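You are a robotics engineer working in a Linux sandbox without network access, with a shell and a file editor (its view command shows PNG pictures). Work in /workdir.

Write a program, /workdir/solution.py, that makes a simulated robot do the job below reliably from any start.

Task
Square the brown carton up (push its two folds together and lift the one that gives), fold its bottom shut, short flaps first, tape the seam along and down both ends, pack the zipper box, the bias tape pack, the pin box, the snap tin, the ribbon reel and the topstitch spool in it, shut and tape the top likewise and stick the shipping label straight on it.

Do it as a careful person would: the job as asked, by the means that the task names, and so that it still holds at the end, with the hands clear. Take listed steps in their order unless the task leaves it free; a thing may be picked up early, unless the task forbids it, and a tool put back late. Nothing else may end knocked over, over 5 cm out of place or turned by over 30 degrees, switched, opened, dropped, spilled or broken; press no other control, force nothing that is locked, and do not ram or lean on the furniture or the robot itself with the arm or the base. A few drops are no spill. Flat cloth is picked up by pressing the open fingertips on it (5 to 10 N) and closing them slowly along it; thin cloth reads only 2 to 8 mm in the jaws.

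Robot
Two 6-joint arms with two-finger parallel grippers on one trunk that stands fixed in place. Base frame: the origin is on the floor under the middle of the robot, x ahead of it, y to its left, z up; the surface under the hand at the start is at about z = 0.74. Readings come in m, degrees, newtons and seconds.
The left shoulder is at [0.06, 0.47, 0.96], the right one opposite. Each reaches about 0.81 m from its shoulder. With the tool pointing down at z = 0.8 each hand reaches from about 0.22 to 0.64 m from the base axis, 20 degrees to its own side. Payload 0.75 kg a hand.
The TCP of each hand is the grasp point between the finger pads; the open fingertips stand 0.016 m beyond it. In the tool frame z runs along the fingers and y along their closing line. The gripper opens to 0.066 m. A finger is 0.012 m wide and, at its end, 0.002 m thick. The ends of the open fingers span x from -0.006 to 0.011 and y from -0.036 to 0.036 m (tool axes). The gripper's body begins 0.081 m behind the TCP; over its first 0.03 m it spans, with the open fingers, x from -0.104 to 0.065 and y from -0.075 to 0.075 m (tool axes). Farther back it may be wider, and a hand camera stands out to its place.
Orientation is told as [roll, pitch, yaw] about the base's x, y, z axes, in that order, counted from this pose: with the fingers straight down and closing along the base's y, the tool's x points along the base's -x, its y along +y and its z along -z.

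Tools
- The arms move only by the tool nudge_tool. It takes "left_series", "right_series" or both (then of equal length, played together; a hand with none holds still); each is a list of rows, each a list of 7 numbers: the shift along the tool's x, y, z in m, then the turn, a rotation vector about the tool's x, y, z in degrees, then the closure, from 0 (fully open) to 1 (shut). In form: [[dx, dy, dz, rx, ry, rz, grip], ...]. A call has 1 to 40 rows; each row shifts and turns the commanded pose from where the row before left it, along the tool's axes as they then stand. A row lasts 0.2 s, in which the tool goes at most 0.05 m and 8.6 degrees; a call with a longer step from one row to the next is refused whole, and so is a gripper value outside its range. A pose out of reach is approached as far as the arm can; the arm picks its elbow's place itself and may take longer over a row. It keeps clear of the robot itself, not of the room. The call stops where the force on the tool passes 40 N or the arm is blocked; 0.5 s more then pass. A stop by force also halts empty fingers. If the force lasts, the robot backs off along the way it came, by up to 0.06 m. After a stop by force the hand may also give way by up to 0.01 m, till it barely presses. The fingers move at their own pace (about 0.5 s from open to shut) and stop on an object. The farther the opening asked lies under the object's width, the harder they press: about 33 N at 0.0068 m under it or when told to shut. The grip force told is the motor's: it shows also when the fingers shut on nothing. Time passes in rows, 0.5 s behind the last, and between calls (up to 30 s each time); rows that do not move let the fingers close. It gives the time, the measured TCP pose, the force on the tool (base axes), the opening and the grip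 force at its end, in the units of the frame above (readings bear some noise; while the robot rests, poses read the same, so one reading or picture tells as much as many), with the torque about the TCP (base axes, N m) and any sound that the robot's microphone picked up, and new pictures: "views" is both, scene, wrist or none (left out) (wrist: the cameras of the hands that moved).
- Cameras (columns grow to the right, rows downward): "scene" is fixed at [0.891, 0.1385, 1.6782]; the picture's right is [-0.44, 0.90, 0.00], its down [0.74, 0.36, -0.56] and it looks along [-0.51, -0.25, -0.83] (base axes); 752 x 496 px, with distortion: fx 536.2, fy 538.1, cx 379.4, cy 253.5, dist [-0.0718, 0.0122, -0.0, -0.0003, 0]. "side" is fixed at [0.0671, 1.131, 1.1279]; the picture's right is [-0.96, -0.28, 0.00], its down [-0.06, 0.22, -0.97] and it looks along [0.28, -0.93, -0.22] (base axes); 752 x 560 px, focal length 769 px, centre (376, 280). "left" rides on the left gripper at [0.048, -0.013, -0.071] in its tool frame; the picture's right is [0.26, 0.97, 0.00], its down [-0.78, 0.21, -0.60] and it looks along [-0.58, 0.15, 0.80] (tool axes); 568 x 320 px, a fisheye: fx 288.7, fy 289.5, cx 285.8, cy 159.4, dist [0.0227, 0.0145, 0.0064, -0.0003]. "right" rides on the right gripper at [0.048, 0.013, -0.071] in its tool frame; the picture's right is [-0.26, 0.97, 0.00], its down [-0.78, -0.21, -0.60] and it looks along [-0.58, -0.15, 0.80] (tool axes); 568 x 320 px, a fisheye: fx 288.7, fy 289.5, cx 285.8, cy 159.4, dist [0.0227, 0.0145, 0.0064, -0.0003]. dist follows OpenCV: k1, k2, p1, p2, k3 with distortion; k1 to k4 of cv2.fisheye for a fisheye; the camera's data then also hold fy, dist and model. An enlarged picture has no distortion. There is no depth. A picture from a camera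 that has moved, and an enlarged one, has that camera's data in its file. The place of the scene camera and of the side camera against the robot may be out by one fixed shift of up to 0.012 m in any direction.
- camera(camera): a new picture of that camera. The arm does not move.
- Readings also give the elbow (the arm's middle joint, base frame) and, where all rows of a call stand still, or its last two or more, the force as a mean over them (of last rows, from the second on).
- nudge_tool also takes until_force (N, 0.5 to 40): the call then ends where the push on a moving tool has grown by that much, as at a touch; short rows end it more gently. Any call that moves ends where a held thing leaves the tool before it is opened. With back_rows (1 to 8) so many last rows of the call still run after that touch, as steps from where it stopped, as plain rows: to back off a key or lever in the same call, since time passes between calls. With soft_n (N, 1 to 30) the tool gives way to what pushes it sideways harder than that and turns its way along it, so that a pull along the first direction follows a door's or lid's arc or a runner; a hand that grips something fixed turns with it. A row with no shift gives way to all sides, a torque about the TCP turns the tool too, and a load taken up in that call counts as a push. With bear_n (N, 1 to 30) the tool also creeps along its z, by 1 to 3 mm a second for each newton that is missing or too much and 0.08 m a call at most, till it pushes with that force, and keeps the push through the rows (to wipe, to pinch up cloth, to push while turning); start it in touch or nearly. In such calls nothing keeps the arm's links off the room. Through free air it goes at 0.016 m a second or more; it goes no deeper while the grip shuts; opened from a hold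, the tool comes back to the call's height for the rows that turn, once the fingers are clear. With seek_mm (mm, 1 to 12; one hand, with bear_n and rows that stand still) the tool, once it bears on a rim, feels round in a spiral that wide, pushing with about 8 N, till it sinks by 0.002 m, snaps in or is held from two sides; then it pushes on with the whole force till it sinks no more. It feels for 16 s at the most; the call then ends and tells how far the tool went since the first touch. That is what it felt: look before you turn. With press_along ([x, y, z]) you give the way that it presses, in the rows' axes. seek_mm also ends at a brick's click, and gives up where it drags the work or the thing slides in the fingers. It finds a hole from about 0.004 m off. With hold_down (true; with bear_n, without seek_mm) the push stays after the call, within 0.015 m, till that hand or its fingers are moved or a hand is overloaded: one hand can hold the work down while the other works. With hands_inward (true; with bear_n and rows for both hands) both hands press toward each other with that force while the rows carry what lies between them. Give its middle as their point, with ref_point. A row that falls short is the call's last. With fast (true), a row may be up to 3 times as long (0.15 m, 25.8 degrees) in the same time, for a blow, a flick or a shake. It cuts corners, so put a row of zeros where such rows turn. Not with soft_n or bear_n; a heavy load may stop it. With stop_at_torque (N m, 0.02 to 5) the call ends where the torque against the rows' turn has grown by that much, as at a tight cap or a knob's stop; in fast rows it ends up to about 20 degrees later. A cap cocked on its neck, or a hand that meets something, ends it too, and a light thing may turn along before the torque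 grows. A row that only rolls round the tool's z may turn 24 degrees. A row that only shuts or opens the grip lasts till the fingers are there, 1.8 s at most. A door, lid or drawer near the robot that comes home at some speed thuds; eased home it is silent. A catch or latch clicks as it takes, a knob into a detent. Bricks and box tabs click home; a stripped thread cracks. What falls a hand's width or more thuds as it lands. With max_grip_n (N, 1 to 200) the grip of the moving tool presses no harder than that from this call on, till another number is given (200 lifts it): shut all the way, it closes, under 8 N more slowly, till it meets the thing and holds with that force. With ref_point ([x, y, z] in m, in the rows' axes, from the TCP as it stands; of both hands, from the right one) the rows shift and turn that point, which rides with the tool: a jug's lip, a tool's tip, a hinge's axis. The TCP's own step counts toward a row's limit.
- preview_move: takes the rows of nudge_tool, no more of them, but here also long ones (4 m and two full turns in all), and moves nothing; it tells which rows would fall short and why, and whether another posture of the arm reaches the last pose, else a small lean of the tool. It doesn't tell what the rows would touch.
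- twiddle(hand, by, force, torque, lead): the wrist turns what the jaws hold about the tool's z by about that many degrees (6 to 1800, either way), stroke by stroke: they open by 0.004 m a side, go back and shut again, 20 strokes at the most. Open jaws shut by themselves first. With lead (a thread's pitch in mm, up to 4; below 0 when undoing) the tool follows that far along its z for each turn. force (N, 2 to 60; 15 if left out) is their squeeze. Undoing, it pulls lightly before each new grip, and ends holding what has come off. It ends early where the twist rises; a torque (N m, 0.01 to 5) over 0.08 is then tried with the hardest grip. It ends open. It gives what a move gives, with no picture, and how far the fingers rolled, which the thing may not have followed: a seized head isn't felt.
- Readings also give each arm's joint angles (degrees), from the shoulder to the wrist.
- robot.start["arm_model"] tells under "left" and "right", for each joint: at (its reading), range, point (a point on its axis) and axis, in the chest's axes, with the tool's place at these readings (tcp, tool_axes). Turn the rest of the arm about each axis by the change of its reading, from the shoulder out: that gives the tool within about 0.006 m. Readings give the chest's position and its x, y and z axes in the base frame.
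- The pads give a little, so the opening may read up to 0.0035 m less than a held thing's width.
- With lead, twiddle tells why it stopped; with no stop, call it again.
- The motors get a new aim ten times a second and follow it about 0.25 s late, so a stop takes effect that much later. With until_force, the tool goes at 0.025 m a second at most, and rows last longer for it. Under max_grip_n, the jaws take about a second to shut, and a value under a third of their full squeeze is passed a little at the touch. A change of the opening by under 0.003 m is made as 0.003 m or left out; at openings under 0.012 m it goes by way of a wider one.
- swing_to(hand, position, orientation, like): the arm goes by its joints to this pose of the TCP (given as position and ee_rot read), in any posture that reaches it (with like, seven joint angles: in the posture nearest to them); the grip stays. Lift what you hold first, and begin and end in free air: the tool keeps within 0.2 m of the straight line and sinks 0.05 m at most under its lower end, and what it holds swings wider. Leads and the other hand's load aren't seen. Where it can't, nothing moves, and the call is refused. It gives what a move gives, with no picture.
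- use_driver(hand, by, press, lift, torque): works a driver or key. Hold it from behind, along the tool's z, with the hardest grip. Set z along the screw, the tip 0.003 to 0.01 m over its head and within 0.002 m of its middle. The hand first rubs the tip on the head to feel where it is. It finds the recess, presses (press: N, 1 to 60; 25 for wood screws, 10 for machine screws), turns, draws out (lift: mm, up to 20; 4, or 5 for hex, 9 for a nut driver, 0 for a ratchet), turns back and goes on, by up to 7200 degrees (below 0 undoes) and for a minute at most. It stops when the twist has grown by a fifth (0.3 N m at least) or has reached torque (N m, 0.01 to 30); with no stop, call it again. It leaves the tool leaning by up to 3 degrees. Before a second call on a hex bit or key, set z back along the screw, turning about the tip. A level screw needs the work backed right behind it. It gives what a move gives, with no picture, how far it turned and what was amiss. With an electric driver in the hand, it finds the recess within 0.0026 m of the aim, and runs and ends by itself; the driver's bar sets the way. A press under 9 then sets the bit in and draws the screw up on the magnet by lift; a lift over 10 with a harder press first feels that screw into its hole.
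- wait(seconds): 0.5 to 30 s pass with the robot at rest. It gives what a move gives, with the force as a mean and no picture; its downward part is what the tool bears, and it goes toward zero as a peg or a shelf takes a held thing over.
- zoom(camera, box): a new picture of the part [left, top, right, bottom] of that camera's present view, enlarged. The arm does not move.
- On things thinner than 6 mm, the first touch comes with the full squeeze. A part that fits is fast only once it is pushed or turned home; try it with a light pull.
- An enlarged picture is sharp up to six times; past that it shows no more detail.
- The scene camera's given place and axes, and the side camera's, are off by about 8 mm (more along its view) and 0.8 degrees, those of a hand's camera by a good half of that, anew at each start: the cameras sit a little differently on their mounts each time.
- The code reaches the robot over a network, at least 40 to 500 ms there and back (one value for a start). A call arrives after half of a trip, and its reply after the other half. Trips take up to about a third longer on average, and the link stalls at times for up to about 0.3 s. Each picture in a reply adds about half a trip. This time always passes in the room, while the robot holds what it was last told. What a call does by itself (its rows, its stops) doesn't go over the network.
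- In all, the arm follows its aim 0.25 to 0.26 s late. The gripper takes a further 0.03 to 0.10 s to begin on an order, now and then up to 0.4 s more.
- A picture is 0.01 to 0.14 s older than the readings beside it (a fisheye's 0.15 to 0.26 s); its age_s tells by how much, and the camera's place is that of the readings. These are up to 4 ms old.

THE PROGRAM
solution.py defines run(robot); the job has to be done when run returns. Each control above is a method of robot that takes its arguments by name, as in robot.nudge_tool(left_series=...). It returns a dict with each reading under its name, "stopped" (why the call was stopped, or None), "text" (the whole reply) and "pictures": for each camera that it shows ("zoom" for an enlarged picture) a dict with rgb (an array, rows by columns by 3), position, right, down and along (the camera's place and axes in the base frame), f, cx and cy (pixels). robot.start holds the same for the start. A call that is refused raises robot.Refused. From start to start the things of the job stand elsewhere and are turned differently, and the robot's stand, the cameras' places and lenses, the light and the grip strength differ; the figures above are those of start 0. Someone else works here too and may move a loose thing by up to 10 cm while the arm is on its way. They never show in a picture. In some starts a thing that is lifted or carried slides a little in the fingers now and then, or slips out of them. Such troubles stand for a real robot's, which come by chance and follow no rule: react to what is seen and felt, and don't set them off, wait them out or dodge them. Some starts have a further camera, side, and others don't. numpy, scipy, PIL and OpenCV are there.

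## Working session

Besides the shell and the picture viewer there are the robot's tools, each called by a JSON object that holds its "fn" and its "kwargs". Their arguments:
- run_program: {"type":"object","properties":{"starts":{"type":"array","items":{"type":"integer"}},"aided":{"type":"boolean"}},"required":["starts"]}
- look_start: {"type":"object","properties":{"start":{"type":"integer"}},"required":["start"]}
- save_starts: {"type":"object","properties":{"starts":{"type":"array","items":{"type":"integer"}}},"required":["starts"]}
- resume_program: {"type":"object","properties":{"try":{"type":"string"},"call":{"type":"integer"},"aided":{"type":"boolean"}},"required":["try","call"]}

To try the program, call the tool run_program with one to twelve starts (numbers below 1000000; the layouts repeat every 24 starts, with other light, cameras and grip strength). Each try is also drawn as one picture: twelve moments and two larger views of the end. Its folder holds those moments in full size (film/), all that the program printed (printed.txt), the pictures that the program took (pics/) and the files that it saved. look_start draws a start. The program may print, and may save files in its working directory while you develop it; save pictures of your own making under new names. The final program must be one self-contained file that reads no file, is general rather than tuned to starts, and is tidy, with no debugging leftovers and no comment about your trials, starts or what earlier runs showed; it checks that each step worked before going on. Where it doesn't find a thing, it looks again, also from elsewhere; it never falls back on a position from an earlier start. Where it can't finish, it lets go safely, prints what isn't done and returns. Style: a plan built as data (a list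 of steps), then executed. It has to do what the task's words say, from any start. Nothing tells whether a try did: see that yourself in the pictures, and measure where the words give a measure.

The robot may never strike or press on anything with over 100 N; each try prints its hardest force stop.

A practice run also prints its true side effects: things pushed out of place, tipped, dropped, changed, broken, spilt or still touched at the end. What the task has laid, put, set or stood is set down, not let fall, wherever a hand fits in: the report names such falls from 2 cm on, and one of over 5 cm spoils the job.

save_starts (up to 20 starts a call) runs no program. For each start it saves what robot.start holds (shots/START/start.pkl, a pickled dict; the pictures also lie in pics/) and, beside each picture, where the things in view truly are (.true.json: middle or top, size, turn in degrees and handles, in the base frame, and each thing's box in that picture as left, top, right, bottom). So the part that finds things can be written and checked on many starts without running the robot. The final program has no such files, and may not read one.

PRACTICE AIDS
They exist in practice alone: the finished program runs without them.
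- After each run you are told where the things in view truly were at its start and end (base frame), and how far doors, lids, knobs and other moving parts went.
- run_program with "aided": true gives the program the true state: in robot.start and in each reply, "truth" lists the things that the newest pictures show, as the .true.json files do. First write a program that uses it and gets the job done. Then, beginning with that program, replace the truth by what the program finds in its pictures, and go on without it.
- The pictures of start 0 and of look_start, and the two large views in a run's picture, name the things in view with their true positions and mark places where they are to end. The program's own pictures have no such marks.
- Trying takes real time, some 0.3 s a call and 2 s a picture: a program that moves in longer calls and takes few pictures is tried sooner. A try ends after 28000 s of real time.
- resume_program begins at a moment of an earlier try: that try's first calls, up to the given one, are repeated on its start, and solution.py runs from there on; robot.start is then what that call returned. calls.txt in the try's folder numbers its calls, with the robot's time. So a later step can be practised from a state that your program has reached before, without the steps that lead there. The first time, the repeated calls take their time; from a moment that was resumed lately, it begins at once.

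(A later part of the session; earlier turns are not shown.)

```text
truly, at the start (base frame, m): brown carton middle [0.373, -0.135, 0.742], turned -68.0 degrees; zipper box middle [0.376, 0.212, 0.754], turned 72.0 degrees; brown carton inside top [0.332, -0.152, 0.828], turned -68.0 degrees; bias tape pack middle [0.415, 0.06, 0.751], turned 154.0 degrees; pin box middle [0.529, 0.152, 0.752], turned 110.0 degrees; snap tin middle [0.315, 0.065, 0.755], turned -151.0 degrees; ribbon reel middle [0.582, -0.068, 0.754], turned -151.0 degrees; topstitch spool middle [0.376, 0.31, 0.768], turned -131.0 degrees; shipping label middle [0.636, 0.111, 0.815], turned -98.0 degrees; brown carton left wall middle [0.36, -0.102, 0.749], turned to 2.0 degrees (shut 90.0, open 0.0); brown carton left bottom flap middle [0.277, -0.137, 0.749], turned to 0.0 degrees (shut 90.0, open 0.0); brown carton front bottom flap middle [0.286, -0.171, 0.742], turned to 0.0 degrees (shut 90.0, open 0.0); brown carton left top flap middle [0.443, -0.068, 0.749], turned to 0.0 degrees (shut 90.0, open 0.0); brown carton front top flap middle [0.46, -0.099, 0.742], turned to 0.0 degrees (shut 90.0, open 0.0); brown carton back wall middle [0.438, -0.292, 0.752], turned to 178.0 degrees (shut 90.0, open 0.0); brown carton back bottom flap middle [0.351, -0.328, 0.752], turned to 0.0 degrees (shut 90.0, open 0.0)
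truly, at the end (base frame, m): brown carton middle [0.411, 0.128, 0.876], turned -136.0 degrees; zipper box middle [0.354, 0.719, 0.754], turned 180.0 degrees; brown carton inside top [0.47, 0.065, 0.921], turned -136.0 degrees; bias tape pack middle [0.357, 0.579, 0.751], turned 180.0 degrees; pin box middle [0.444, 0.246, 0.752], turned -179.0 degrees; snap tin middle [0.354, 0.44, 0.755], turned -93.0 degrees; ribbon reel middle [0.45, 0.5, 0.754], turned -71.0 degrees; topstitch spool middle [0.376, 0.31, 0.768], turned -131.0 degrees; shipping label middle [0.636, 0.111, 0.815], turned -98.0 degrees; brown carton front bottom flap middle [0.406, 0.132, 0.97], turned to -8.0 degrees (shut 90.0, open 0.0); brown carton right bottom flap middle [0.371, -0.03, 0.962], turned to 25.0 degrees (shut 90.0, open 0.0); brown carton left bottom flap middle [0.52, 0.126, 0.965], turned to 15.6 degrees (shut 90.0, open 0.0); brown carton back bottom flap middle [0.484, -0.044, 0.968], turned to -19.3 degrees (shut 90.0, open 0.0); brown carton right wall middle [0.354, -0.036, 0.876], turned to 67.3 degrees (shut 90.0, open 0.0); brown carton back wall middle [0.474, -0.034, 0.876], turned to 112.7 degrees (shut 90.0, open 0.0); brown carton left wall middle [0.531, 0.131, 0.876], turned to 67.3 degrees (shut 90.0, open 0.0)
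truly, parts that move: brown carton left wall turns from 90 (shut) to 0 (open) degrees: 2 at the start, 2 to 92.8 on the way, 67.3 at the end; brown carton left bottom flap turns from 90 (shut) to 0 (open) degrees: 0 at the start, -18.8 to 40.4 on the way, 15.6 at the end; brown carton front bottom flap turns from 90 (shut) to 0 (open) degrees: 0 at the start, -22.1 to 1.8 on the way, -8 at the end; brown carton left top flap turns from 90 (shut) to 0 (open) degrees: 0 at the start, 0 to 5.5 on the way, 1.4 at the end; brown carton front top flap turns from 90 (shut) to 0 (open) degrees: 0 at the start, -0.5 to 0 on the way, -0.5 at the end; brown carton back wall turns from 90 (shut) to 0 (open) degrees: 178 at the start, 45 to 178 on the way, 112.7 at the end; brown carton back bottom flap turns from 90 (shut) to 0 (open) degrees: 0 at the start, -41.3 to 0 on the way, -19.3 at the end; brown carton right bottom flap turns from 90 (shut) to 0 (open) degrees: -0 at the start, -1.4 to 51.9 on the way, 25 at the end
== fold_short_flaps [] call 297 t=640
GAVE UP ('fold_short_flaps',)

start 11: the program ran to its end; ended at 379 s after 198 calls; force stops 0; side effects: none; picture: runs/076_start11/film.png
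truly, at the start (base frame, m): brown carton middle [0.348, -0.132, 0.742], turned -77.0 degrees; zipper box middle [0.313, 0.232, 0.754], turned -89.0 degrees; brown carton inside top [0.305, -0.143, 0.828], turned -77.0 degrees; bias tape pack middle [0.399, 0.137, 0.751], turned -125.0 degrees; pin box middle [0.302, 0.117, 0.752], turned -79.0 degrees; snap tin middle [0.505, 0.297, 0.755], turned -109.0 degrees; ribbon reel middle [0.536, 0.144, 0.754], turned -113.0 degrees; topstitch spool middle [0.413, 0.273, 0.768], turned 54.0 degrees; shipping label middle [0.641, 0.206, 0.815], turned -88.0 degrees; brown carton left bottom flap middle [0.252, -0.119, 0.749], turned to 0.0 degrees (shut 90.0, open 0.0); brown carton left wall middle [0.34, -0.098, 0.749], turned to 2.0 degrees (shut 90.0, open 0.0); brown carton front bottom flap middle [0.257, -0.154, 0.742], turned to 0.0 degrees (shut 90.0, open 0.0); brown carton left top flap middle [0.428, -0.078, 0.749], turned to 0.0 degrees (shut 90.0, open 0.0); brown carton front top flap middle [0.439, -0.111, 0.742], turned to 0.0 degrees (shut 90.0, open 0.0); brown carton back bottom flap middle [0.295, -0.319, 0.752], turned to 0.0 degrees (shut 90.0, open 0.0); brown carton back wall middle [0.387, -0.298, 0.752], turned to 178.0 degrees (shut 90.0, open 0.0)
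truly, at the end (base frame, m): brown carton middle [0.313, -0.173, 0.876], turned -31.0 degrees; zipper box middle [0.313, 0.232, 0.754], turned -89.0 degrees; brown carton inside top [0.358, -0.099, 0.921], turned -31.0 degrees; bias tape pack middle [0.348, 0.579, 0.751], turned 0.0 degrees; pin box middle [0.349, 0.439, 0.752], turned 0.0 degrees; snap tin middle [0.505, 0.297, 0.755], turned -109.0 degrees; ribbon reel middle [0.351, 0.72, 0.754], turned -108.0 degrees; topstitch spool middle [0.413, 0.273, 0.768], turned 54.0 degrees; shipping label middle [0.641, 0.206, 0.815], turned -88.0 degrees; brown carton front bottom flap middle [0.314, -0.172, 0.97], turned to 1.1 degrees (shut 90.0, open 0.0); brown carton left bottom flap middle [0.28, -0.059, 0.966], turned to -5.4 degrees (shut 90.0, open 0.0); brown carton back bottom flap middle [0.459, -0.076, 0.97], turned to -3.1 degrees (shut 90.0, open 0.0); brown carton right bottom flap middle [0.485, -0.182, 0.966], turned to 11.2 degrees (shut 90.0, open 0.0); brown carton left wall middle [0.282, -0.062, 0.876], turned to 63.6 degrees (shut 90.0, open 0.0); brown carton back wall middle [0.458, -0.078, 0.876], turned to 116.4 degrees (shut 90.0, open 0.0); brown carton right wall middle [0.49, -0.189, 0.876], turned to 63.6 degrees (shut 90.0, open 0.0)
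truly, parts that move: brown carton left bottom flap turns from 90 (shut) to 0 (open) degrees: 0 at the start, -18.7 to 2.3 on the way, -5.4 at the end; brown carton left wall turns from 90 (shut) to 0 (open) degrees: 2 at the start, 2 to 91.5 on the way, 63.6 at the end; brown carton front bottom flap turns from 90 (shut) to 0 (open) degrees: 0 at the start, 0 to 2.9 on the way, 1.1 at the end; brown carton left top flap turns from 90 (shut) to 0 (open) degrees: 0 at the start, 0 to 0.5 on the way, 0.5 at the end; brown carton front top flap turns from 90 (shut) to 0 (open) degrees: 0 at the start, 0 to 0 on the way, 0 at the end; brown carton back bottom flap turns from 90 (shut) to 0 (open) degrees: 0 at the start, -3.1 to 0 on the way, -3.1 at the end; brown carton back wall turns from 90 (shut) to 0 (open) degrees: 178 at the start, 45 to 178 on the way, 116.4 at the end; brown carton back top flap turns from 90 (shut) to 0 (open) degrees: 0 at the start, 0 to 0.1 on the way, 0.1 at the end
== brace_feet [] call 193 t=368
GAVE UP ('brace_feet',)

start 13: the program ran to its end; ended at 1736 s after 859 calls; force stops 0; side effects: none; picture: runs/076_start13/film.png
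truly, at the start (base frame, m): brown carton middle [0.427, -0.105, 0.742], turned -90.0 degrees; zipper box middle [0.32, 0.267, 0.754], turned -178.0 degrees; brown carton inside top [0.382, -0.105, 0.828], turned -90.0 degrees; bias tape pack middle [0.525, 0.079, 0.751], turned -141.0 degrees; pin box middle [0.312, 0.096, 0.752], turned -130.0 degrees; snap tin middle [0.418, 0.177, 0.755], turned -104.0 degrees; ribbon reel middle [0.597, 0.264, 0.754], turned 5.0 degrees; topstitch spool middle [0.498, 0.281, 0.768], turned 180.0 degrees; shipping label middle [0.622, 0.16, 0.815], turned -90.0 degrees; brown carton left bottom flap middle [0.337, -0.07, 0.749], turned to 0.0 degrees (shut 90.0, open 0.0); brown carton front bottom flap middle [0.333, -0.105, 0.742], turned to 0.0 degrees (shut 90.0, open 0.0); brown carton left wall middle [0.427, -0.07, 0.749], turned to 2.0 degrees (shut 90.0, open 0.0); brown carton back bottom flap middle [0.333, -0.275, 0.752], turned to 0.0 degrees (shut 90.0, open 0.0); brown carton left top flap middle [0.517, -0.07, 0.749], turned to 0.0 degrees (shut 90.0, open 0.0); brown carton back wall middle [0.427, -0.275, 0.752], turned to 178.0 degrees (shut 90.0, open 0.0); brown carton front top flap middle [0.521, -0.105, 0.742], turned to 0.0 degrees (shut 90.0, open 0.0)
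truly, at the end (base frame, m): brown carton middle [0.285, -0.135, 0.876], turned -25.0 degrees; zipper box middle [0.32, 0.267, 0.754], turned -178.0 degrees; brown carton inside top [0.321, -0.057, 0.921], turned -25.0 degrees; bias tape pack middle [0.361, 0.575, 0.751], turned -180.0 degrees; pin box middle [0.361, 0.438, 0.752], turned 0.0 degrees; snap tin middle [0.418, 0.177, 0.755], turned -104.0 degrees; ribbon reel middle [0.597, 0.264, 0.754], turned 5.0 degrees; topstitch spool middle [0.498, 0.281, 0.768], turned 180.0 degrees; shipping label middle [0.622, 0.16, 0.815], turned -90.0 degrees; brown carton back bottom flap middle [0.345, -0.019, 0.927], turned to 90.3 degrees (shut 90.0, open 0.0); brown carton right bottom flap middle [0.396, -0.09, 0.923], turned to 90.0 degrees (shut 90.0, open 0.0); brown carton back wall middle [0.363, 0.02, 0.876], turned to 92.0 degrees (shut 90.0, open 0.0); brown carton left bottom flap middle [0.252, -0.026, 0.923], turned to 90.4 degrees (shut 90.0, open 0.0); brown carton front bottom flap middle [0.303, -0.096, 0.927], turned to 90.0 degrees (shut 90.0, open 0.0); brown carton right wall middle [0.434, -0.109, 0.876], turned to 88.0 degrees (shut 90.0, open 0.0); brown carton left wall middle [0.213, -0.006, 0.876], turned to 88.0 degrees (shut 90.0, open 0.0)
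truly, parts that move: brown carton left bottom flap turns from 90 (shut) to 0 (open) degrees: 0 at the start, -16.9 to 155.7 on the way, 90.4 at the end; brown carton front bottom flap turns from 90 (shut) to 0 (open) degrees: 0 at the start, -26.3 to 90.3 on the way, 90 at the end; brown carton left wall turns from 90 (shut) to 0 (open) degrees: 2 at the start, 2 to 90.3 on the way, 88 at the end; brown carton back bottom flap turns from 90 (shut) to 0 (open) degrees: 0 at the start, -25.4 to 90.3 on the way, 90.3 at the end; brown carton left top flap turns from 90 (shut) to 0 (open) degrees: 0 at the start, -0.1 to 3.4 on the way, 1 at the end; brown carton back wall turns from 90 (shut) to 0 (open) degrees: 178 at the start, 45 to 178 on the way, 92 at the end; brown carton front top flap turns from 90 (shut) to 0 (open) degrees: 0 at the start, -1.8 to 0.9 on the way, -1.8 at the end; brown carton back top flap turns from 90 (shut) to 0 (open) degrees: 0 at the start, -2.6 to 1.6 on the way, 1.4 at the end
== check_tape [] call 854 t=1723
GAVE UP ('fold_long_flaps',)

start 15: the program ran to its end; ended at 990 s after 407 calls; force stops 4, the hardest at 64 N; side effects: none; picture: runs/076_start15/film.png
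truly, at the start (base frame, m): brown carton middle [0.409, -0.186, 0.742], turned -75.0 degrees; zipper box middle [0.335, 0.233, 0.754], turned 61.0 degrees; brown carton inside top [0.366, -0.198, 0.828], turned -75.0 degrees; bias tape pack middle [0.402, 0.061, 0.751], turned -106.0 degrees; pin box middle [0.502, 0.121, 0.752], turned 23.0 degrees; snap tin middle [0.313, 0.024, 0.755], turned -144.0 degrees; ribbon reel middle [0.504, 0.03, 0.754], turned 121.0 degrees; topstitch spool middle [0.505, 0.21, 0.768], turned -16.0 degrees; shipping label middle [0.626, 0.117, 0.815], turned -113.0 degrees; brown carton left bottom flap middle [0.313, -0.176, 0.749], turned to 0.0 degrees (shut 90.0, open 0.0); brown carton front bottom flap middle [0.319, -0.21, 0.742], turned to 0.0 degrees (shut 90.0, open 0.0); brown carton left wall middle [0.4, -0.152, 0.749], turned to 2.0 degrees (shut 90.0, open 0.0); brown carton back bottom flap middle [0.363, -0.374, 0.752], turned to 0.0 degrees (shut 90.0, open 0.0); brown carton back wall middle [0.454, -0.35, 0.752], turned to 178.0 degrees (shut 90.0, open 0.0); brown carton left top flap middle [0.487, -0.129, 0.749], turned to 0.0 degrees (shut 90.0, open 0.0); brown carton right bottom flap middle [0.376, -0.407, 0.745], turned to -0.0 degrees (shut 90.0, open 0.0)
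truly, at the end (base frame, m): brown carton middle [0.367, -0.221, 0.876], turned -46.0 degrees; zipper box middle [0.335, 0.233, 0.754], turned 61.0 degrees; brown carton inside top [0.429, -0.161, 0.921], turned -46.0 degrees; bias tape pack middle [0.36, 0.537, 0.751], turned 1.0 degrees; pin box middle [0.36, 0.675, 0.752], turned 1.0 degrees; snap tin middle [0.36, 0.399, 0.755], turned -93.0 degrees; ribbon reel middle [0.423, 0.257, 0.754], turned 166.0 degrees; topstitch spool middle [0.505, 0.21, 0.768], turned -16.0 degrees; shipping label middle [0.626, 0.117, 0.815], turned -113.0 degrees; brown carton left bottom flap middle [0.376, -0.108, 0.923], turned to 90.4 degrees (shut 90.0, open 0.0); brown carton back bottom flap middle [0.471, -0.129, 0.953], turned to 53.3 degrees (shut 90.0, open 0.0); brown carton front bottom flap middle [0.392, -0.197, 0.953], turned to 53.4 degrees (shut 90.0, open 0.0); brown carton left wall middle [0.347, -0.075, 0.876], turned to 87.8 degrees (shut 90.0, open 0.0); brown carton back wall middle [0.496, -0.105, 0.876], turned to 92.2 degrees (shut 90.0, open 0.0); brown carton right bottom flap middle [0.487, -0.219, 0.924], turned to 88.9 degrees (shut 90.0, open 0.0); red tape gun middle [0.699, -0.426, 0.769], turned 122.0 degrees
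truly, parts that move: brown carton left bottom flap turns from 90 (shut) to 0 (open) degrees: 0 at the start, -17.9 to 154.2 on the way, 90.4 at the end; brown carton front bottom flap turns from 90 (shut) to 0 (open) degrees: 0 at the start, -1.4 to 90.3 on the way, 53.4 at the end; brown carton left wall turns from 90 (shut) to 0 (open) degrees: 2 at the start, 2 to 95.1 on the way, 87.8 at the end; brown carton back bottom flap turns from 90 (shut) to 0 (open) degrees: 0 at the start, -5.2 to 90.3 on the way, 53.3 at the end; brown carton back wall turns from 90 (shut) to 0 (open) degrees: 178 at the start, 45 to 178 on the way, 92.2 at the end; brown carton left top flap turns from 90 (shut) to 0 (open) degrees: 0 at the start, 0 to 8.9 on the way, 1.2 at the end; brown carton right bottom flap turns from 90 (shut) to 0 (open) degrees: -0 at the start, -1.1 to 158.7 on the way, 88.9 at the end; brown carton front top flap turns from 90 (shut) to 0 (open) degrees: 0 at the start, -1.4 to 0.3 on the way, -0.4 at the end
== take_gun [] call 371 t=906
GAVE UP ('fold_long_flaps',)

start 17: the program ran to its end; ended at 1461 s after 731 calls; force stops 0; side effects: none; picture: runs/076_start17/film.png
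truly, at the start (base frame, m): brown carton middle [0.477, -0.055, 0.742], turned -90.0 degrees; zipper box middle [0.338, 0.316, 0.754], turned 2.0 degrees; brown carton inside top [0.432, -0.055, 0.828], turned -90.0 degrees; bias tape pack middle [0.545, 0.11, 0.751], turned 1.0 degrees; pin box middle [0.57, 0.186, 0.752], turned -152.0 degrees; snap tin middle [0.427, 0.331, 0.755], turned 87.0 degrees; ribbon reel middle [0.498, 0.321, 0.754], turned -82.0 degrees; topstitch spool middle [0.575, 0.272, 0.768], turned 38.0 degrees; shipping label middle [0.672, 0.21, 0.815], turned -90.0 degrees; brown carton left bottom flap middle [0.387, -0.02, 0.749], turned to 0.0 degrees (shut 90.0, open 0.0); brown carton front bottom flap middle [0.383, -0.055, 0.742], turned to 0.0 degrees (shut 90.0, open 0.0); brown carton back bottom flap middle [0.383, -0.225, 0.752], turned to 0.0 degrees (shut 90.0, open 0.0); brown carton left wall middle [0.477, -0.02, 0.749], turned to 2.0 degrees (shut 90.0, open 0.0); brown carton back wall middle [0.477, -0.225, 0.752], turned to 178.0 degrees (shut 90.0, open 0.0); brown carton left top flap middle [0.567, -0.02, 0.749], turned to 0.0 degrees (shut 90.0, open 0.0); brown carton front top flap middle [0.571, -0.055, 0.742], turned to 0.0 degrees (shut 90.0, open 0.0)
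truly, at the end (base frame, m): brown carton middle [0.512, -0.083, 0.792], turned -49.0 degrees; zipper box middle [0.417, -0.155, 0.785], turned 51.0 degrees; brown carton inside top [0.446, -0.141, 0.748], turned -49.0 degrees; bias tape pack middle [0.408, -0.151, 0.757], turned 44.0 degrees; pin box middle [0.436, -0.194, 0.758], turned -137.0 degrees; snap tin middle [0.481, -0.15, 0.761], turned 143.0 degrees; ribbon reel middle [0.467, -0.088, 0.76], turned -28.0 degrees; topstitch spool middle [0.515, -0.12, 0.766], turned 44.0 degrees; shipping label middle [0.476, -0.121, 0.845], turned -139.0 degrees; brown carton left top flap middle [0.398, -0.083, 0.839], turned to 90.0 degrees (shut 90.0, open 0.0); brown carton back top flap middle [0.418, -0.174, 0.843], turned to 90.2 degrees (shut 90.0, open 0.0); brown carton front top flap middle [0.479, -0.112, 0.843], turned to 90.3 degrees (shut 90.0, open 0.0); brown carton left wall middle [0.368, -0.052, 0.792], turned to 87.7 degrees (shut 90.0, open 0.0); brown carton right top flap middle [0.499, -0.203, 0.839], turned to 90.3 degrees (shut 90.0, open 0.0); brown carton back wall middle [0.385, -0.203, 0.792], turned to 92.3 degrees (shut 90.0, open 0.0); brown carton left bottom flap middle [0.398, -0.083, 0.745], turned to 89.7 degrees (shut 90.0, open 0.0)
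truly, parts that move: brown carton left bottom flap turns from 90 (shut) to 0 (open) degrees: 0 at the start, -18 to 156.8 on the way, 89.7 at the end; brown carton front bottom flap turns from 90 (shut) to 0 (open) degrees: 0 at the start, -21.8 to 90.3 on the way, 90 at the end; brown carton back bottom flap turns from 90 (shut) to 0 (open) degrees: 0 at the start, -29.5 to 90.4 on the way, 90 at the end; brown carton left wall turns from 90 (shut) to 0 (open) degrees: 2 at the start, 2 to 90.5 on the way, 87.7 at the end; brown carton back wall turns from 90 (shut) to 0 (open) degrees: 178 at the start, 45 to 178 on the way, 92.3 at the end; brown carton left top flap turns from 90 (shut) to 0 (open) degrees: 0 at the start, 0 to 157.6 on the way, 90 at the end; brown carton front top flap turns from 90 (shut) to 0 (open) degrees: 0 at the start, -94.1 to 90.3 on the way, 90.3 at the end; brown carton back top flap turns from 90 (shut) to 0 (open) degrees: 0 at the start, -93.9 to 90.3 on the way, 90.2 at the end
== end call 731
== end call 731

start 18: the program ran to its end; ended at 448 s after 215 calls; force stops 0; side effects: none; picture: runs/076_start18/film.png
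truly, at the start (base frame, m): brown carton middle [0.427, -0.105, 0.742], turned -90.0 degrees; zipper box middle [0.421, 0.31, 0.754], turned -174.0 degrees; brown carton inside top [0.382, -0.105, 0.828], turned -90.0 degrees; bias tape pack middle [0.307, 0.311, 0.751], turned -2.0 degrees; pin box middle [0.297, 0.142, 0.752], turned -152.0 degrees; snap tin middle [0.405, 0.148, 0.755], turned -163.0 degrees; ribbon reel middle [0.505, 0.058, 0.754], turned -40.0 degrees; topstitch spool middle [0.537, 0.184, 0.768], turned 59.0 degrees; shipping label middle [0.622, 0.16, 0.815], turned -90.0 degrees; brown carton left bottom flap middle [0.337, -0.07, 0.749], turned to 0.0 degrees (shut 90.0, open 0.0); brown carton front bottom flap middle [0.333, -0.105, 0.742], turned to 0.0 degrees (shut 90.0, open 0.0); brown carton left wall middle [0.427, -0.07, 0.749], turned to 2.0 degrees (shut 90.0, open 0.0); brown carton back bottom flap middle [0.333, -0.275, 0.752], turned to 0.0 degrees (shut 90.0, open 0.0); brown carton back wall middle [0.427, -0.275, 0.752], turned to 178.0 degrees (shut 90.0, open 0.0); brown carton right bottom flap middle [0.337, -0.31, 0.745], turned to -0.0 degrees (shut 90.0, open 0.0); brown carton left top flap middle [0.517, -0.07, 0.749], turned to 0.0 degrees (shut 90.0, open 0.0)
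truly, at the end (base frame, m): brown carton middle [0.402, -0.219, 0.876], turned 10.0 degrees; zipper box middle [0.421, 0.31, 0.754], turned -174.0 degrees; brown carton inside top [0.386, -0.134, 0.921], turned 10.0 degrees; bias tape pack middle [0.307, 0.311, 0.751], turned -2.0 degrees; pin box middle [0.358, 0.437, 0.752], turned 179.0 degrees; snap tin middle [0.358, 0.574, 0.755], turned -120.0 degrees; ribbon reel middle [0.355, 0.238, 0.754], turned 13.0 degrees; topstitch spool middle [0.537, 0.184, 0.768], turned 59.0 degrees; shipping label middle [0.622, 0.16, 0.815], turned -90.0 degrees; brown carton front bottom flap middle [0.401, -0.218, 0.97], turned to 0.7 degrees (shut 90.0, open 0.0); brown carton left bottom flap middle [0.317, -0.161, 0.966], turned to 1.1 degrees (shut 90.0, open 0.0); brown carton back bottom flap middle [0.469, -0.056, 0.97], turned to -5.5 degrees (shut 90.0, open 0.0); brown carton left wall middle [0.316, -0.16, 0.876], turned to 55.7 degrees (shut 90.0, open 0.0); brown carton right bottom flap middle [0.547, -0.115, 0.965], turned to 12.3 degrees (shut 90.0, open 0.0); brown carton back wall middle [0.47, -0.06, 0.876], turned to 124.3 degrees (shut 90.0, open 0.0); brown carton right wall middle [0.555, -0.118, 0.876], turned to 55.7 degrees (shut 90.0, open 0.0)
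truly, parts that move: brown carton left bottom flap turns from 90 (shut) to 0 (open) degrees: 0 at the start, -18.4 to 2.9 on the way, 1.1 at the end; brown carton front bottom flap turns from 90 (shut) to 0 (open) degrees: 0 at the start, 0 to 1.3 on the way, 0.7 at the end; brown carton left wall turns from 90 (shut) to 0 (open) degrees: 2 at the start, 2 to 92 on the way, 55.7 at the end; brown carton back bottom flap turns from 90 (shut) to 0 (open) degrees: 0 at the start, -9.4 to 0 on the way, -5.5 at the end; brown carton back wall turns from 90 (shut) to 0 (open) degrees: 178 at the start, 45 to 178 on the way, 124.3 at the end; brown carton right bottom flap turns from 90 (shut) to 0 (open) degrees: -0 at the start, -3.6 to 18.8 on the way, 12.3 at the end; brown carton left top flap turns from 90 (shut) to 0 (open) degrees: 0 at the start, 0 to 2.8 on the way, 1.2 at the end; brown carton right wall turns from 90 (shut) to 0 (open) degrees: 2 at the start, 2 to 135 on the way, 55.7 at the end
== fold_short_flaps [] call 210 t=436
GAVE UP ('fold_short_flaps',)

start 19: the program ran to its end; ended at 421 s after 223 calls; force stops 0; side effects: parcel gun was pushed out of place; picture: runs/076_start19/film.png
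truly, at the start (base frame, m): brown carton middle [0.408, -0.072, 0.742], turned -69.0 degrees; zipper box middle [0.305, 0.404, 0.754], turned -11.0 degrees; brown carton inside top [0.366, -0.089, 0.828], turned -69.0 degrees; bias tape pack middle [0.434, 0.209, 0.751], turned -93.0 degrees; pin box middle [0.321, 0.181, 0.752], turned -90.0 degrees; snap tin middle [0.305, 0.307, 0.755], turned -58.0 degrees; ribbon reel middle [0.657, 0.342, 0.754], turned -162.0 degrees; topstitch spool middle [0.431, 0.35, 0.768], turned 148.0 degrees; shipping label middle [0.677, 0.189, 0.815], turned -91.0 degrees; brown carton left bottom flap middle [0.311, -0.073, 0.749], turned to 0.0 degrees (shut 90.0, open 0.0); brown carton front bottom flap middle [0.32, -0.107, 0.742], turned to 0.0 degrees (shut 90.0, open 0.0); brown carton left wall middle [0.395, -0.04, 0.749], turned to 2.0 degrees (shut 90.0, open 0.0); brown carton left top flap middle [0.478, -0.007, 0.749], turned to 0.0 degrees (shut 90.0, open 0.0); brown carton back bottom flap middle [0.382, -0.265, 0.752], turned to 0.0 degrees (shut 90.0, open 0.0); brown carton front top flap middle [0.495, -0.038, 0.742], turned to 0.0 degrees (shut 90.0, open 0.0); brown carton back wall middle [0.47, -0.231, 0.752], turned to 178.0 degrees (shut 90.0, open 0.0)
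truly, at the end (base frame, m): brown carton middle [0.364, -0.129, 0.876], turned -13.0 degrees; zipper box middle [0.305, 0.404, 0.754], turned -11.0 degrees; brown carton inside top [0.384, -0.045, 0.921], turned -13.0 degrees; bias tape pack middle [0.434, 0.209, 0.751], turned -93.0 degrees; pin box middle [0.386, 0.499, 0.752], turned 0.0 degrees; snap tin middle [0.305, 0.307, 0.755], turned -58.0 degrees; ribbon reel middle [0.657, 0.342, 0.754], turned -162.0 degrees; topstitch spool middle [0.431, 0.35, 0.768], turned 148.0 degrees; shipping label middle [0.677, 0.189, 0.815], turned -91.0 degrees; brown carton right wall middle [0.538, -0.092, 0.876], turned to 62.3 degrees (shut 90.0, open 0.0); brown carton left bottom flap middle [0.299, -0.032, 0.966], turned to -4.7 degrees (shut 90.0, open 0.0); brown carton right top flap middle [0.538, -0.093, 0.787], turned to -0.4 degrees (shut 90.0, open 0.0); brown carton right bottom flap middle [0.532, -0.087, 0.966], turned to 11.3 degrees (shut 90.0, open 0.0); brown carton back bottom flap middle [0.477, 0.005, 0.97], turned to -3.4 degrees (shut 90.0, open 0.0); brown carton left wall middle [0.302, -0.034, 0.876], turned to 62.3 degrees (shut 90.0, open 0.0); brown carton front bottom flap middle [0.364, -0.129, 0.97], turned to -0.2 degrees (shut 90.0, open 0.0)
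truly, parts that move: brown carton left bottom flap turns from 90 (shut) to 0 (open) degrees: 0 at the start, -18.7 to 3 on the way, -4.7 at the end; brown carton front bottom flap turns from 90 (shut) to 0 (open) degrees: 0 at the start, -0.8 to 2.4 on the way, -0.2 at the end; brown carton left wall turns from 90 (shut) to 0 (open) degrees: 2 at the start, 2 to 91.3 on the way, 62.3 at the end; brown carton left top flap turns from 90 (shut) to 0 (open) degrees: 0 at the start, -0.3 to 2 on the way, 1.4 at the end; brown carton back bottom flap turns from 90 (shut) to 0 (open) degrees: 0 at the start, -3.4 to 0 on the way, -3.4 at the end; brown carton front top flap turns from 90 (shut) to 0 (open) degrees: 0 at the start, 0 to 0.3 on the way, 0.3 at the end; brown carton back wall turns from 90 (shut) to 0 (open) degrees: 178 at the start, 45 to 178 on the way, 117.7 at the end; brown carton back top flap turns from 90 (shut) to 0 (open) degrees: 0 at the start, -0.2 to 0.8 on the way, 0.3 at the end
== brace_feet [] call 199 t=371
GAVE UP ('brace_feet',)

start 22: the program ran to its end; ended at 1541 s after 748 calls; force stops 0; side effects: none; picture: runs/076_start22/film.png
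truly, at the start (base frame, m): brown carton middle [0.477, -0.055, 0.742], turned -90.0 degrees; zipper box middle [0.339, 0.335, 0.754], turned -136.0 degrees; brown carton inside top [0.432, -0.055, 0.828], turned -90.0 degrees; bias tape pack middle [0.434, 0.335, 0.751], turned 88.0 degrees; pin box middle [0.526, 0.256, 0.752], turned 158.0 degrees; snap tin middle [0.529, 0.345, 0.755], turned 26.0 degrees; ribbon reel middle [0.318, 0.205, 0.754], turned 48.0 degrees; topstitch spool middle [0.429, 0.147, 0.768], turned -132.0 degrees; shipping label middle [0.672, 0.21, 0.815], turned -90.0 degrees; brown carton left bottom flap middle [0.387, -0.02, 0.749], turned to 0.0 degrees (shut 90.0, open 0.0); brown carton front bottom flap middle [0.383, -0.055, 0.742], turned to 0.0 degrees (shut 90.0, open 0.0); brown carton left wall middle [0.477, -0.02, 0.749], turned to 2.0 degrees (shut 90.0, open 0.0); brown carton back bottom flap middle [0.383, -0.225, 0.752], turned to 0.0 degrees (shut 90.0, open 0.0); brown carton back wall middle [0.477, -0.225, 0.752], turned to 178.0 degrees (shut 90.0, open 0.0); brown carton right bottom flap middle [0.387, -0.26, 0.745], turned to -0.0 degrees (shut 90.0, open 0.0); brown carton left top flap middle [0.567, -0.02, 0.749], turned to 0.0 degrees (shut 90.0, open 0.0)
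truly, at the end (base frame, m): brown carton middle [0.517, -0.087, 0.792], turned -49.0 degrees; zipper box middle [0.428, -0.165, 0.781], turned -137.0 degrees; brown carton inside top [0.451, -0.144, 0.748], turned -49.0 degrees; bias tape pack middle [0.421, -0.155, 0.757], turned -133.0 degrees; pin box middle [0.448, -0.207, 0.759], turned -137.0 degrees; snap tin middle [0.5, -0.162, 0.762], turned 79.0 degrees; ribbon reel middle [0.481, -0.107, 0.759], turned -164.0 degrees; topstitch spool middle [0.495, -0.113, 0.8], turned -41.0 degrees; shipping label middle [0.481, -0.123, 0.845], turned -139.0 degrees; brown carton left top flap middle [0.402, -0.085, 0.839], turned to 90.0 degrees (shut 90.0, open 0.0); brown carton back top flap middle [0.421, -0.175, 0.843], turned to 90.2 degrees (shut 90.0, open 0.0); brown carton left wall middle [0.373, -0.053, 0.792], turned to 88.7 degrees (shut 90.0, open 0.0); brown carton front top flap middle [0.484, -0.115, 0.843], turned to 90.3 degrees (shut 90.0, open 0.0); brown carton right top flap middle [0.503, -0.205, 0.839], turned to 90.0 degrees (shut 90.0, open 0.0); brown carton back wall middle [0.388, -0.204, 0.792], turned to 91.3 degrees (shut 90.0, open 0.0); brown carton left bottom flap middle [0.402, -0.085, 0.745], turned to 89.7 degrees (shut 90.0, open 0.0)
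truly, parts that move: brown carton left bottom flap turns from 90 (shut) to 0 (open) degrees: 0 at the start, -17.7 to 165.1 on the way, 89.7 at the end; brown carton front bottom flap turns from 90 (shut) to 0 (open) degrees: 0 at the start, -24 to 90.4 on the way, 90 at the end; brown carton left wall turns from 90 (shut) to 0 (open) degrees: 2 at the start, 2 to 91 on the way, 88.7 at the end; brown carton back bottom flap turns from 90 (shut) to 0 (open) degrees: 0 at the start, -32.5 to 90.3 on the way, 90 at the end; brown carton back wall turns from 90 (shut) to 0 (open) degrees: 178 at the start, 45 to 178 on the way, 91.3 at the end; brown carton right bottom flap turns from 90 (shut) to 0 (open) degrees: -0 at the start, -2.7 to 157.4 on the way, 89.7 at the end; brown carton left top flap turns from 90 (shut) to 0 (open) degrees: 0 at the start, 0 to 155.4 on the way, 90 at the end; brown carton right wall turns from 90 (shut) to 0 (open) degrees: 2 at the start, 2 to 135 on the way, 88.7 at the end
== end call 748
== end call 748

start 23: the program ran to its end; ended at 1563 s after 774 calls; force stops 0; side effects: none; picture: runs/076_start23/film.png
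truly, at the start (base frame, m): brown carton middle [0.477, -0.055, 0.742], turned -90.0 degrees; zipper box middle [0.337, 0.163, 0.754], turned -59.0 degrees; brown carton inside top [0.432, -0.055, 0.828], turned -90.0 degrees; bias tape pack middle [0.474, 0.132, 0.751], turned 70.0 degrees; pin box middle [0.558, 0.334, 0.752], turned 9.0 degrees; snap tin middle [0.445, 0.342, 0.755], turned 91.0 degrees; ribbon reel middle [0.467, 0.267, 0.754], turned 104.0 degrees; topstitch spool middle [0.377, 0.316, 0.768], turned 40.0 degrees; shipping label middle [0.672, 0.21, 0.815], turned -90.0 degrees; brown carton left bottom flap middle [0.387, -0.02, 0.749], turned to 0.0 degrees (shut 90.0, open 0.0); brown carton front bottom flap middle [0.383, -0.055, 0.742], turned to 0.0 degrees (shut 90.0, open 0.0); brown carton back bottom flap middle [0.383, -0.225, 0.752], turned to 0.0 degrees (shut 90.0, open 0.0); brown carton left wall middle [0.477, -0.02, 0.749], turned to 2.0 degrees (shut 90.0, open 0.0); brown carton right bottom flap middle [0.387, -0.26, 0.745], turned to -0.0 degrees (shut 90.0, open 0.0); brown carton back wall middle [0.477, -0.225, 0.752], turned to 178.0 degrees (shut 90.0, open 0.0); brown carton right wall middle [0.477, -0.26, 0.745], turned to 2.0 degrees (shut 90.0, open 0.0)
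truly, at the end (base frame, m): brown carton middle [0.519, -0.074, 0.792], turned -43.0 degrees; zipper box middle [0.434, -0.154, 0.785], turned 58.0 degrees; brown carton inside top [0.46, -0.138, 0.748], turned -43.0 degrees; bias tape pack middle [0.424, -0.148, 0.757], turned -131.0 degrees; pin box middle [0.457, -0.187, 0.758], turned 49.0 degrees; snap tin middle [0.499, -0.133, 0.761], turned -159.0 degrees; ribbon reel middle [0.479, -0.077, 0.76], turned -176.0 degrees; topstitch spool middle [0.493, -0.087, 0.801], turned 122.0 degrees; shipping label middle [0.49, -0.111, 0.845], turned -132.0 degrees; brown carton left top flap middle [0.406, -0.086, 0.839], turned to 90.3 degrees (shut 90.0, open 0.0); brown carton back top flap middle [0.436, -0.174, 0.843], turned to 90.2 degrees (shut 90.0, open 0.0); brown carton front top flap middle [0.49, -0.106, 0.843], turned to 90.3 degrees (shut 90.0, open 0.0); brown carton left wall middle [0.373, -0.058, 0.792], turned to 87.8 degrees (shut 90.0, open 0.0); brown carton back wall middle [0.406, -0.206, 0.792], turned to 92.2 degrees (shut 90.0, open 0.0); brown carton right top flap middle [0.52, -0.194, 0.839], turned to 90.1 degrees (shut 90.0, open 0.0); brown carton left bottom flap middle [0.406, -0.086, 0.745], turned to 89.7 degrees (shut 90.0, open 0.0)
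truly, parts that move: brown carton left bottom flap turns from 90 (shut) to 0 (open) degrees: 0 at the start, -19.8 to 158.5 on the way, 89.7 at the end; brown carton front bottom flap turns from 90 (shut) to 0 (open) degrees: 0 at the start, -23.6 to 90.3 on the way, 90 at the end; brown carton back bottom flap turns from 90 (shut) to 0 (open) degrees: 0 at the start, -31.1 to 90.3 on the way, 90 at the end; brown carton left wall turns from 90 (shut) to 0 (open) degrees: 2 at the start, 2 to 95.1 on the way, 87.8 at the end; brown carton right bottom flap turns from 90 (shut) to 0 (open) degrees: -0 at the start, -4.9 to 153.5 on the way, 89.7 at the end; brown carton back wall turns from 90 (shut) to 0 (open) degrees: 178 at the start, 45 to 178 on the way, 92.2 at the end; brown carton right wall turns from 90 (shut) to 0 (open) degrees: 2 at the start, 2 to 135 on the way, 87.8 at the end; brown carton back top flap turns from 90 (shut) to 0 (open) degrees: 0 at the start, -92.5 to 90.3 on the way, 90.2 at the end
== end call 774
== end call 774
```

```bash
cd /workdir; cp -r dev /tmp/dev_bak_076; for k in 4 10 11 18 19 7 17; do echo "#### $k"; awk '/^== stand_up/{p=1} /^== crease/{p=0} p' runs/076_start$k/log.txt | cut -c1-210 | head -22; done
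```

```text
#### 4
== stand_up [] call 145 t=267
   [148] flat 527,-196 -107 sh 73 q0.83/372 err 1,-2,0 sh 73.1 tilt 0
   [153] pinched: l e=0,-2,0 F=-1,2,1 w=2.7 r e=2,2,1 F=0,-1,1 w=3.0   [153] T carton(528,-237,744 yaw -111.0 tilt 3)  bb=0 fb=3 lb=2 lw=93 rb=-5 rw=93
== brace_feet [] call 158 t=300
   [161] carton 434,-131,-44 sh 85 fl 0,19,0,-6 q0.83/491 err 2,-2,0 sh 86 fl 1,19,0,-6 
   [167] pinched: l e=1,3,-4 F=-2,4,1 w=3.5 r e=0,-2,0 F=8,1,0 w=0.0   [167] T carton(375,-137,878 yaw -30.0 tilt 90)  bt=-1 lt=6 lw=53 rb=13 rt=0 rw=53
== fold_short_flaps [] call 172 t=336
   [175] carton 405,-99,-32 sh 77 fl 0,13,-2,-5 q0.83/460 err 1,-2,0 sh 77 fl 1,14,-1,-5 
   [184] T carton(306,-163,876 yaw -4.0 tilt 90)  bb=-13 fb=-1 lb=5 lw=58 rb=21 rw=58
Setback in "fold short flaps": the carton is not seen clearly
   SETBACK  184 Setback the carton is not seen clearly [983, 976, 582, 148, 141]
== fold_short_flaps [] call 186 t=386
   [189] T carton(306,-163,876 yaw -4.0 tilt 90)  bb=-13 fb=-1 lb=5 lw=58 rb=21 rw=58
Setback in "fold short flaps": the carton is not seen clearly
   SETBACK  189 Setback the carton is not seen clearly [983, 976, 576, 148, 141]
== fold_short_flaps [] call 191 t=397
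   [194] T carton(306,-163,876 yaw -4.0 tilt 90)  bb=-13 fb=-1 lb=5 lw=58 rb=21 rw=58
Setback in "fold short flaps": the carton is not seen clearly
   SETBACK  194 Setback the carton is not seen clearly [983, 976, 576, 148, 141]
== fold_short_flaps [] call 196 t=408
   [199] T carton(306,-163,876 yaw -4.0 tilt 90)  bb=-13 fb=-1 lb=5 lw=58 rb=21 rw=58
Setback in "fold short flaps": the carton is not seen clearly
#### 10
== stand_up [] call 237 t=466
   [240] flat 521,-174 -104 sh 75 q0.84/349 err 1,-6,0 sh 74.2 tilt 0
   [245] pinched: l e=3,0,1 F=-1,6,2 w=2.5 r e=2,1,1 F=-2,-1,4 w=2.9   [245] T carton(515,-200,743 yaw -105.0 tilt 2)  bb=0 fb=1 lb=1 lw=92 rb=-1 rw=92
== brace_feet [] call 250 t=500
   [253] carton 427,-141,-45 sh 87 fl 0,18,0,-6 q0.80/481 err 3,-5,-1 sh 87 fl 1,18,0,-6 
   [259] pinched: l e=2,0,-3 F=-1,4,1 w=3.0 r e=2,-3,-1 F=8,0,-1 w=0.0   [259] T carton(369,-145,877 yaw -31.0 tilt 90)  bt=-1 lt=5 lw=53 rb=13 rt=0 rw=53
== fold_short_flaps [] call 264 t=537
   [267] carton 410,-113,-35 sh 78 fl 0,12,-3,-6 q0.80/438 err 3,-4,-1 sh 78 fl 1,13,-1,-6 
   [276] carton 392,-145,-15 sh 66 fl -8,26,-14,17 q0.78/467 err 4,-5,0 sh 66 fl -8,25,-14,18 
Setback in "fold short flaps": a short flap did not fold
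   SETBACK  276 Setback a short flap did not fold [983, 976, 584]
== fold_short_flaps [] call 278 t=584
   [281] carton 391,-145,-15 sh 66 fl -8,26,-14,17 q0.77/464 err 3,-5,0 sh 66 fl -8,25,-14,18 
   [290] T carton(411,128,876 yaw -136.0 tilt 90)  bb=-19 fb=-8 lb=15 lw=67 rb=25 rw=67
Setback in "fold short flaps": the carton is not seen clearly
   SETBACK  290 Setback the carton is not seen clearly [983, 976, 582, 148, 141]
== fold_short_flaps [] call 292 t=628
   [295] T carton(411,128,876 yaw -136.0 tilt 90)  bb=-19 fb=-8 lb=15 lw=67 rb=25 rw=67
Setback in "fold short flaps": the carton is not seen clearly
   SETBACK  295 Setback the carton is not seen clearly [983, 976, 576, 148, 141]
== fold_short_flaps [] call 297 t=640
   [300] T carton(411,128,876 yaw -136.0 tilt 90)  bb=-19 fb=-8 lb=15 lw=67 rb=25 rw=67
#### 11
== stand_up [] call 155 t=279
   [158] flat 532,-175 -110 sh 71 q0.86/352 err 5,-3,-1 sh 70.8 tilt 0
   [163] pinched: l e=3,1,0 F=-2,6,2 w=2.5 r e=2,0,1 F=0,-3,3 w=3.4   [163] T carton(525,-214,744 yaw -113.0 tilt 3)  bb=0 fb=2 lb=2 lw=91 rb=-2 rw=91
== brace_feet [] call 168 t=310
   [171] carton 428,-137,-45 sh 86 fl 0,18,0,-6 q0.83/482 err 7,-3,-1 sh 86 fl 1,19,0,-6 
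   [177] pinched: l e=0,0,-2 F=-1,4,2 w=0.0 r e=1,0,2 F=6,1,-1 w=0.0   [177] T carton(314,-171,876 yaw -33.0 tilt 90)  bt=0 lt=0 lw=61 rb=11 rt=0 rw=61
Setback in "brace feet": the jaws missed a flap
   SETBACK  177 Setback the jaws missed a flap [983, 976, 559, 548, 495]
== brace_feet [] call 183 t=343
   [186] T carton(313,-173,876 yaw -31.0 tilt 90)  bb=-3 fb=1 lb=-5 lw=63 rb=11 rw=63
Setback in "brace feet": the carton is not seen clearly
   SETBACK  186 Setback the carton is not seen clearly [983, 976, 555, 148, 141]
== brace_feet [] call 188 t=357
   [191] T carton(313,-173,876 yaw -31.0 tilt 90)  bb=-3 fb=1 lb=-5 lw=63 rb=11 rw=63
Setback in "brace feet": the carton is not seen clearly
   SETBACK  191 Setback the carton is not seen clearly [983, 976, 555, 148, 141]
== brace_feet [] call 193 t=368
   [196] T carton(313,-173,876 yaw -31.0 tilt 90)  bb=-3 fb=1 lb=-5 lw=63 rb=11 rw=63
Setback in "brace feet": the carton is not seen clearly
   SETBACK  196 Setback the carton is not seen clearly [983, 976, 555, 148, 141]
GAVE UP ('brace_feet',)
#### 18
== stand_up [] call 159 t=304
   [162] flat 528,-174 -108 sh 72 q0.83/366 err 6,2,0 sh 71.4 tilt 0
   [167] pinched: l e=2,-1,2 F=-1,2,2 w=2.4 r e=1,1,0 F=0,0,2 w=3.2   [167] T carton(507,-211,743 yaw -111.0 tilt 1)  bb=0 fb=1 lb=2 lw=92 rb=-3 rw=92
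== brace_feet [] call 172 t=335
   [175] carton 426,-139,-43 sh 86 fl 0,17,-1,-7 q0.79/504 err 8,2,0 sh 86 fl 1,18,0,-6 
   [181] pinched: l e=0,0,-2 F=-2,4,3 w=2.6 r e=1,-1,-2 F=8,1,-1 w=0.0   [181] T carton(388,-161,876 yaw -20.0 tilt 90)  bt=0 lt=1 lw=54 rb=13 rt=0 rw=54
== fold_short_flaps [] call 186 t=369
   [189] carton 457,-129,-24 sh 72 fl 0,11,-3,-6 q0.79/446 err 7,3,0 sh 71 fl 1,12,-2,-6 
   [198] T carton(402,-219,876 yaw 10.0 tilt 90)  bb=-5 fb=0 lb=1 lw=55 rb=12 rw=55
Setback in "fold short flaps": the carton is not seen clearly
   SETBACK  198 Setback the carton is not seen clearly [983, 976, 582, 148, 141]
== fold_short_flaps [] call 200 t=415
   [203] T carton(402,-219,876 yaw 10.0 tilt 90)  bb=-5 fb=0 lb=1 lw=55 rb=12 rw=55
Setback in "fold short flaps": the carton is not seen clearly
   SETBACK  203 Setback the carton is not seen clearly [983, 976, 576, 148, 141]
== fold_short_flaps [] call 205 t=426
   [208] T carton(402,-219,876 yaw 10.0 tilt 90)  bb=-5 fb=0 lb=1 lw=55 rb=12 rw=55
Setback in "fold short flaps": the carton is not seen clearly
   SETBACK  208 Setback the carton is not seen clearly [983, 976, 576, 148, 141]
== fold_short_flaps [] call 210 t=436
   [213] T carton(402,-219,876 yaw 10.0 tilt 90)  bb=-5 fb=0 lb=1 lw=55 rb=12 rw=55
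Setback in "fold short flaps": the carton is not seen clearly
#### 19
== stand_up [] call 161 t=282
   [164] flat 524,-175 -109 sh 71 q0.87/319 err 1,0,-1 sh 70.7 tilt 0
   [169] pinched: l e=4,2,1 F=-1,6,2 w=2.2 r e=2,0,1 F=-1,-2,4 w=3.3   [169] T carton(520,-213,744 yaw -111.0 tilt 2)  bb=0 fb=2 lb=3 lw=91 rb=-2 rw=91
== brace_feet [] call 174 t=312
   [177] carton 425,-136,-43 sh 86 fl 0,18,0,-6 q0.83/468 err 1,0,0 sh 86 fl 1,18,0,-5 
   [183] pinched: l e=2,2,-1 F=-2,2,2 w=0.0 r e=-1,-2,3 F=6,2,-2 w=0.0   [183] T carton(326,-168,876 yaw -32.0 tilt 90)  bt=0 lt=0 lw=60 rb=10 rt=0 rw=60
Setback in "brace feet": the jaws missed a flap
   SETBACK  183 Setback the jaws missed a flap [983, 976, 559, 548, 495]
== brace_feet [] call 189 t=346
   [192] T carton(324,-173,876 yaw -29.0 tilt 90)  bb=-2 fb=1 lb=-4 lw=63 rb=10 rw=63
Setback in "brace feet": the carton is not seen clearly
   SETBACK  192 Setback the carton is not seen clearly [983, 976, 555, 148, 141]
== brace_feet [] call 194 t=360
   [197] T carton(324,-173,876 yaw -29.0 tilt 90)  bb=-2 fb=1 lb=-4 lw=63 rb=10 rw=63
Setback in "brace feet": the carton is not seen clearly
   SETBACK  197 Setback the carton is not seen clearly [983, 976, 555, 148, 141]
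== brace_feet [] call 199 t=371
   [202] carton 398,-107,-35 sh 74 fl 0,8,6,-2 q0.57/405 err 3,16,-6 sh 64 fl 1,11,-3,-5 
   [206] pinched: l e=0,0,-4 F=-1,0,0 w=65.9 r e=0,-1,-2 F=0,1,9 w=2.2   [206] T carton(327,-168,876 yaw -35.0 tilt 90)  bb=-2 fb=0 lb=-4 lw=68 rb=11 rw=68
   [212] carton 411,-105,-35 sh 67 fl -2,11,-3,-5 q0.80/541 err 1,-1,0 sh 67 fl 0,11,-2,-5 
   [218] pinched: l e=-1,1,1 F=-2,2,2 w=0.0 r e=-1,-4,-2 F=9,2,-2 w=0.0   [218] T carton(368,-125,876 yaw -16.0 tilt 90)  bt=0 lt=1 lw=52 rb=12 rt=0 rw=52
Setback in "brace feet": the jaws missed a flap
#### 7
== stand_up [] call 187 t=324
   [190] flat 541,-48 -120 sh 81 q0.82/452 err 1,-1,0 sh 80.9 tilt 0
   [195] pinched: l e=1,0,-1 F=-2,0,1 w=3.2 r e=1,-1,-2 F=-2,-1,4 w=2.6   [195] T carton(529,-71,742 yaw -120.0 tilt 0)  bb=-1 fb=0 lb=0 lw=96 rb=-1 rw=96
== brace_feet [] call 200 t=354
   [203] carton 428,-141,-44 sh 88 fl -1,18,-3,-7 q0.82/525 err 1,-1,0 sh 88 fl 0,18,-1,-7 
   [209] pinched: l e=2,1,-1 F=-3,2,1 w=2.9 r e=1,-2,0 F=8,0,-1 w=0.0   [209] T carton(388,-154,876 yaw -25.0 tilt 90)  bt=0 lt=3 lw=54 rb=13 rt=0 rw=54
== fold_short_flaps [] call 214 t=388
   [217] carton 441,-134,-34 sh 76 fl -1,12,-3,-7 q0.82/466 err 0,0,0 sh 76 fl 0,13,-2,-7 
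   [226] carton 441,-130,-29 sh 82 fl -5,32,-9,33 q0.78/486 err 2,-2,0 sh 82 fl -6,32,-6,31 
Setback in "fold short flaps": a short flap did not fold
   SETBACK  226 Setback a short flap did not fold [983, 976, 584]
== fold_short_flaps [] call 228 t=429
   [231] carton 442,-129,-29 sh 82 fl -5,32,-8,32 q0.79/479 err 2,-1,0 sh 82 fl -6,32,-6,31 
   [240] carton 446,-131,-30 sh 88 fl -5,55,-7,54 q0.81/507 err 2,-2,0 sh 88 fl -6,54,-6,56 
#### 17
== stand_up [] call 120 t=226
   [123] flat 524,-177 -106 sh 73 q0.87/362 err 6,1,0 sh 72.4 tilt 0
   [128] pinched: l e=4,1,2 F=-2,7,3 w=2.3 r e=2,0,1 F=-1,-1,2 w=3.4   [128] T carton(512,-208,744 yaw -108.0 tilt 2)  bb=0 fb=2 lb=2 lw=90 rb=-2 rw=90
== brace_feet [] call 133 t=258
   [136] carton 444,-139,-44 sh 87 fl 1,18,-1,-6 q0.81/515 err 6,1,0 sh 87 fl 1,18,0,-6 
   [142] pinched: l e=2,0,-3 F=-3,2,1 w=2.6 r e=0,2,0 F=6,0,0 w=0.0   [142] T carton(376,-135,876 yaw -32.0 tilt 90)  bt=-1 lt=5 lw=50 rb=11 rt=0 rw=50
== fold_short_flaps [] call 147 t=294
   [150] carton 436,-117,-34 sh 77 fl 0,12,-1,-7 q0.81/457 err 6,2,0 sh 76 fl 1,13,-2,-6 
   [159] carton 439,-123,-27 sh 79 fl -7,32,-13,28 q0.81/486 err 7,0,0 sh 79 fl -8,32,-12,29 
Setback in "fold short flaps": a short flap did not fold
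   SETBACK  159 Setback a short flap did not fold [983, 976, 584]
== fold_short_flaps [] call 161 t=340
   [164] carton 439,-122,-27 sh 79 fl -7,32,-13,28 q0.80/489 err 7,0,0 sh 79 fl -8,32,-12,29 
   [173] carton 445,-122,-25 sh 84 fl -8,39,-13,36 q0.83/477 err 8,-1,0 sh 84 fl -8,39,-12,38 
Setback in "fold short flaps": a short flap did not fold
   SETBACK  173 Setback a short flap did not fold [983, 976, 584]
== fold_short_flaps [] call 175 t=382
   [178] carton 445,-123,-25 sh 84 fl -8,39,-13,37 q0.82/471 err 8,-1,0 sh 84 fl -8,39,-12,38 
   [187] carton 448,-120,-25 sh 88 fl -8,64,-13,58 q0.84/473 err 7,0,0 sh 88 fl -8,64,-12,58 
```

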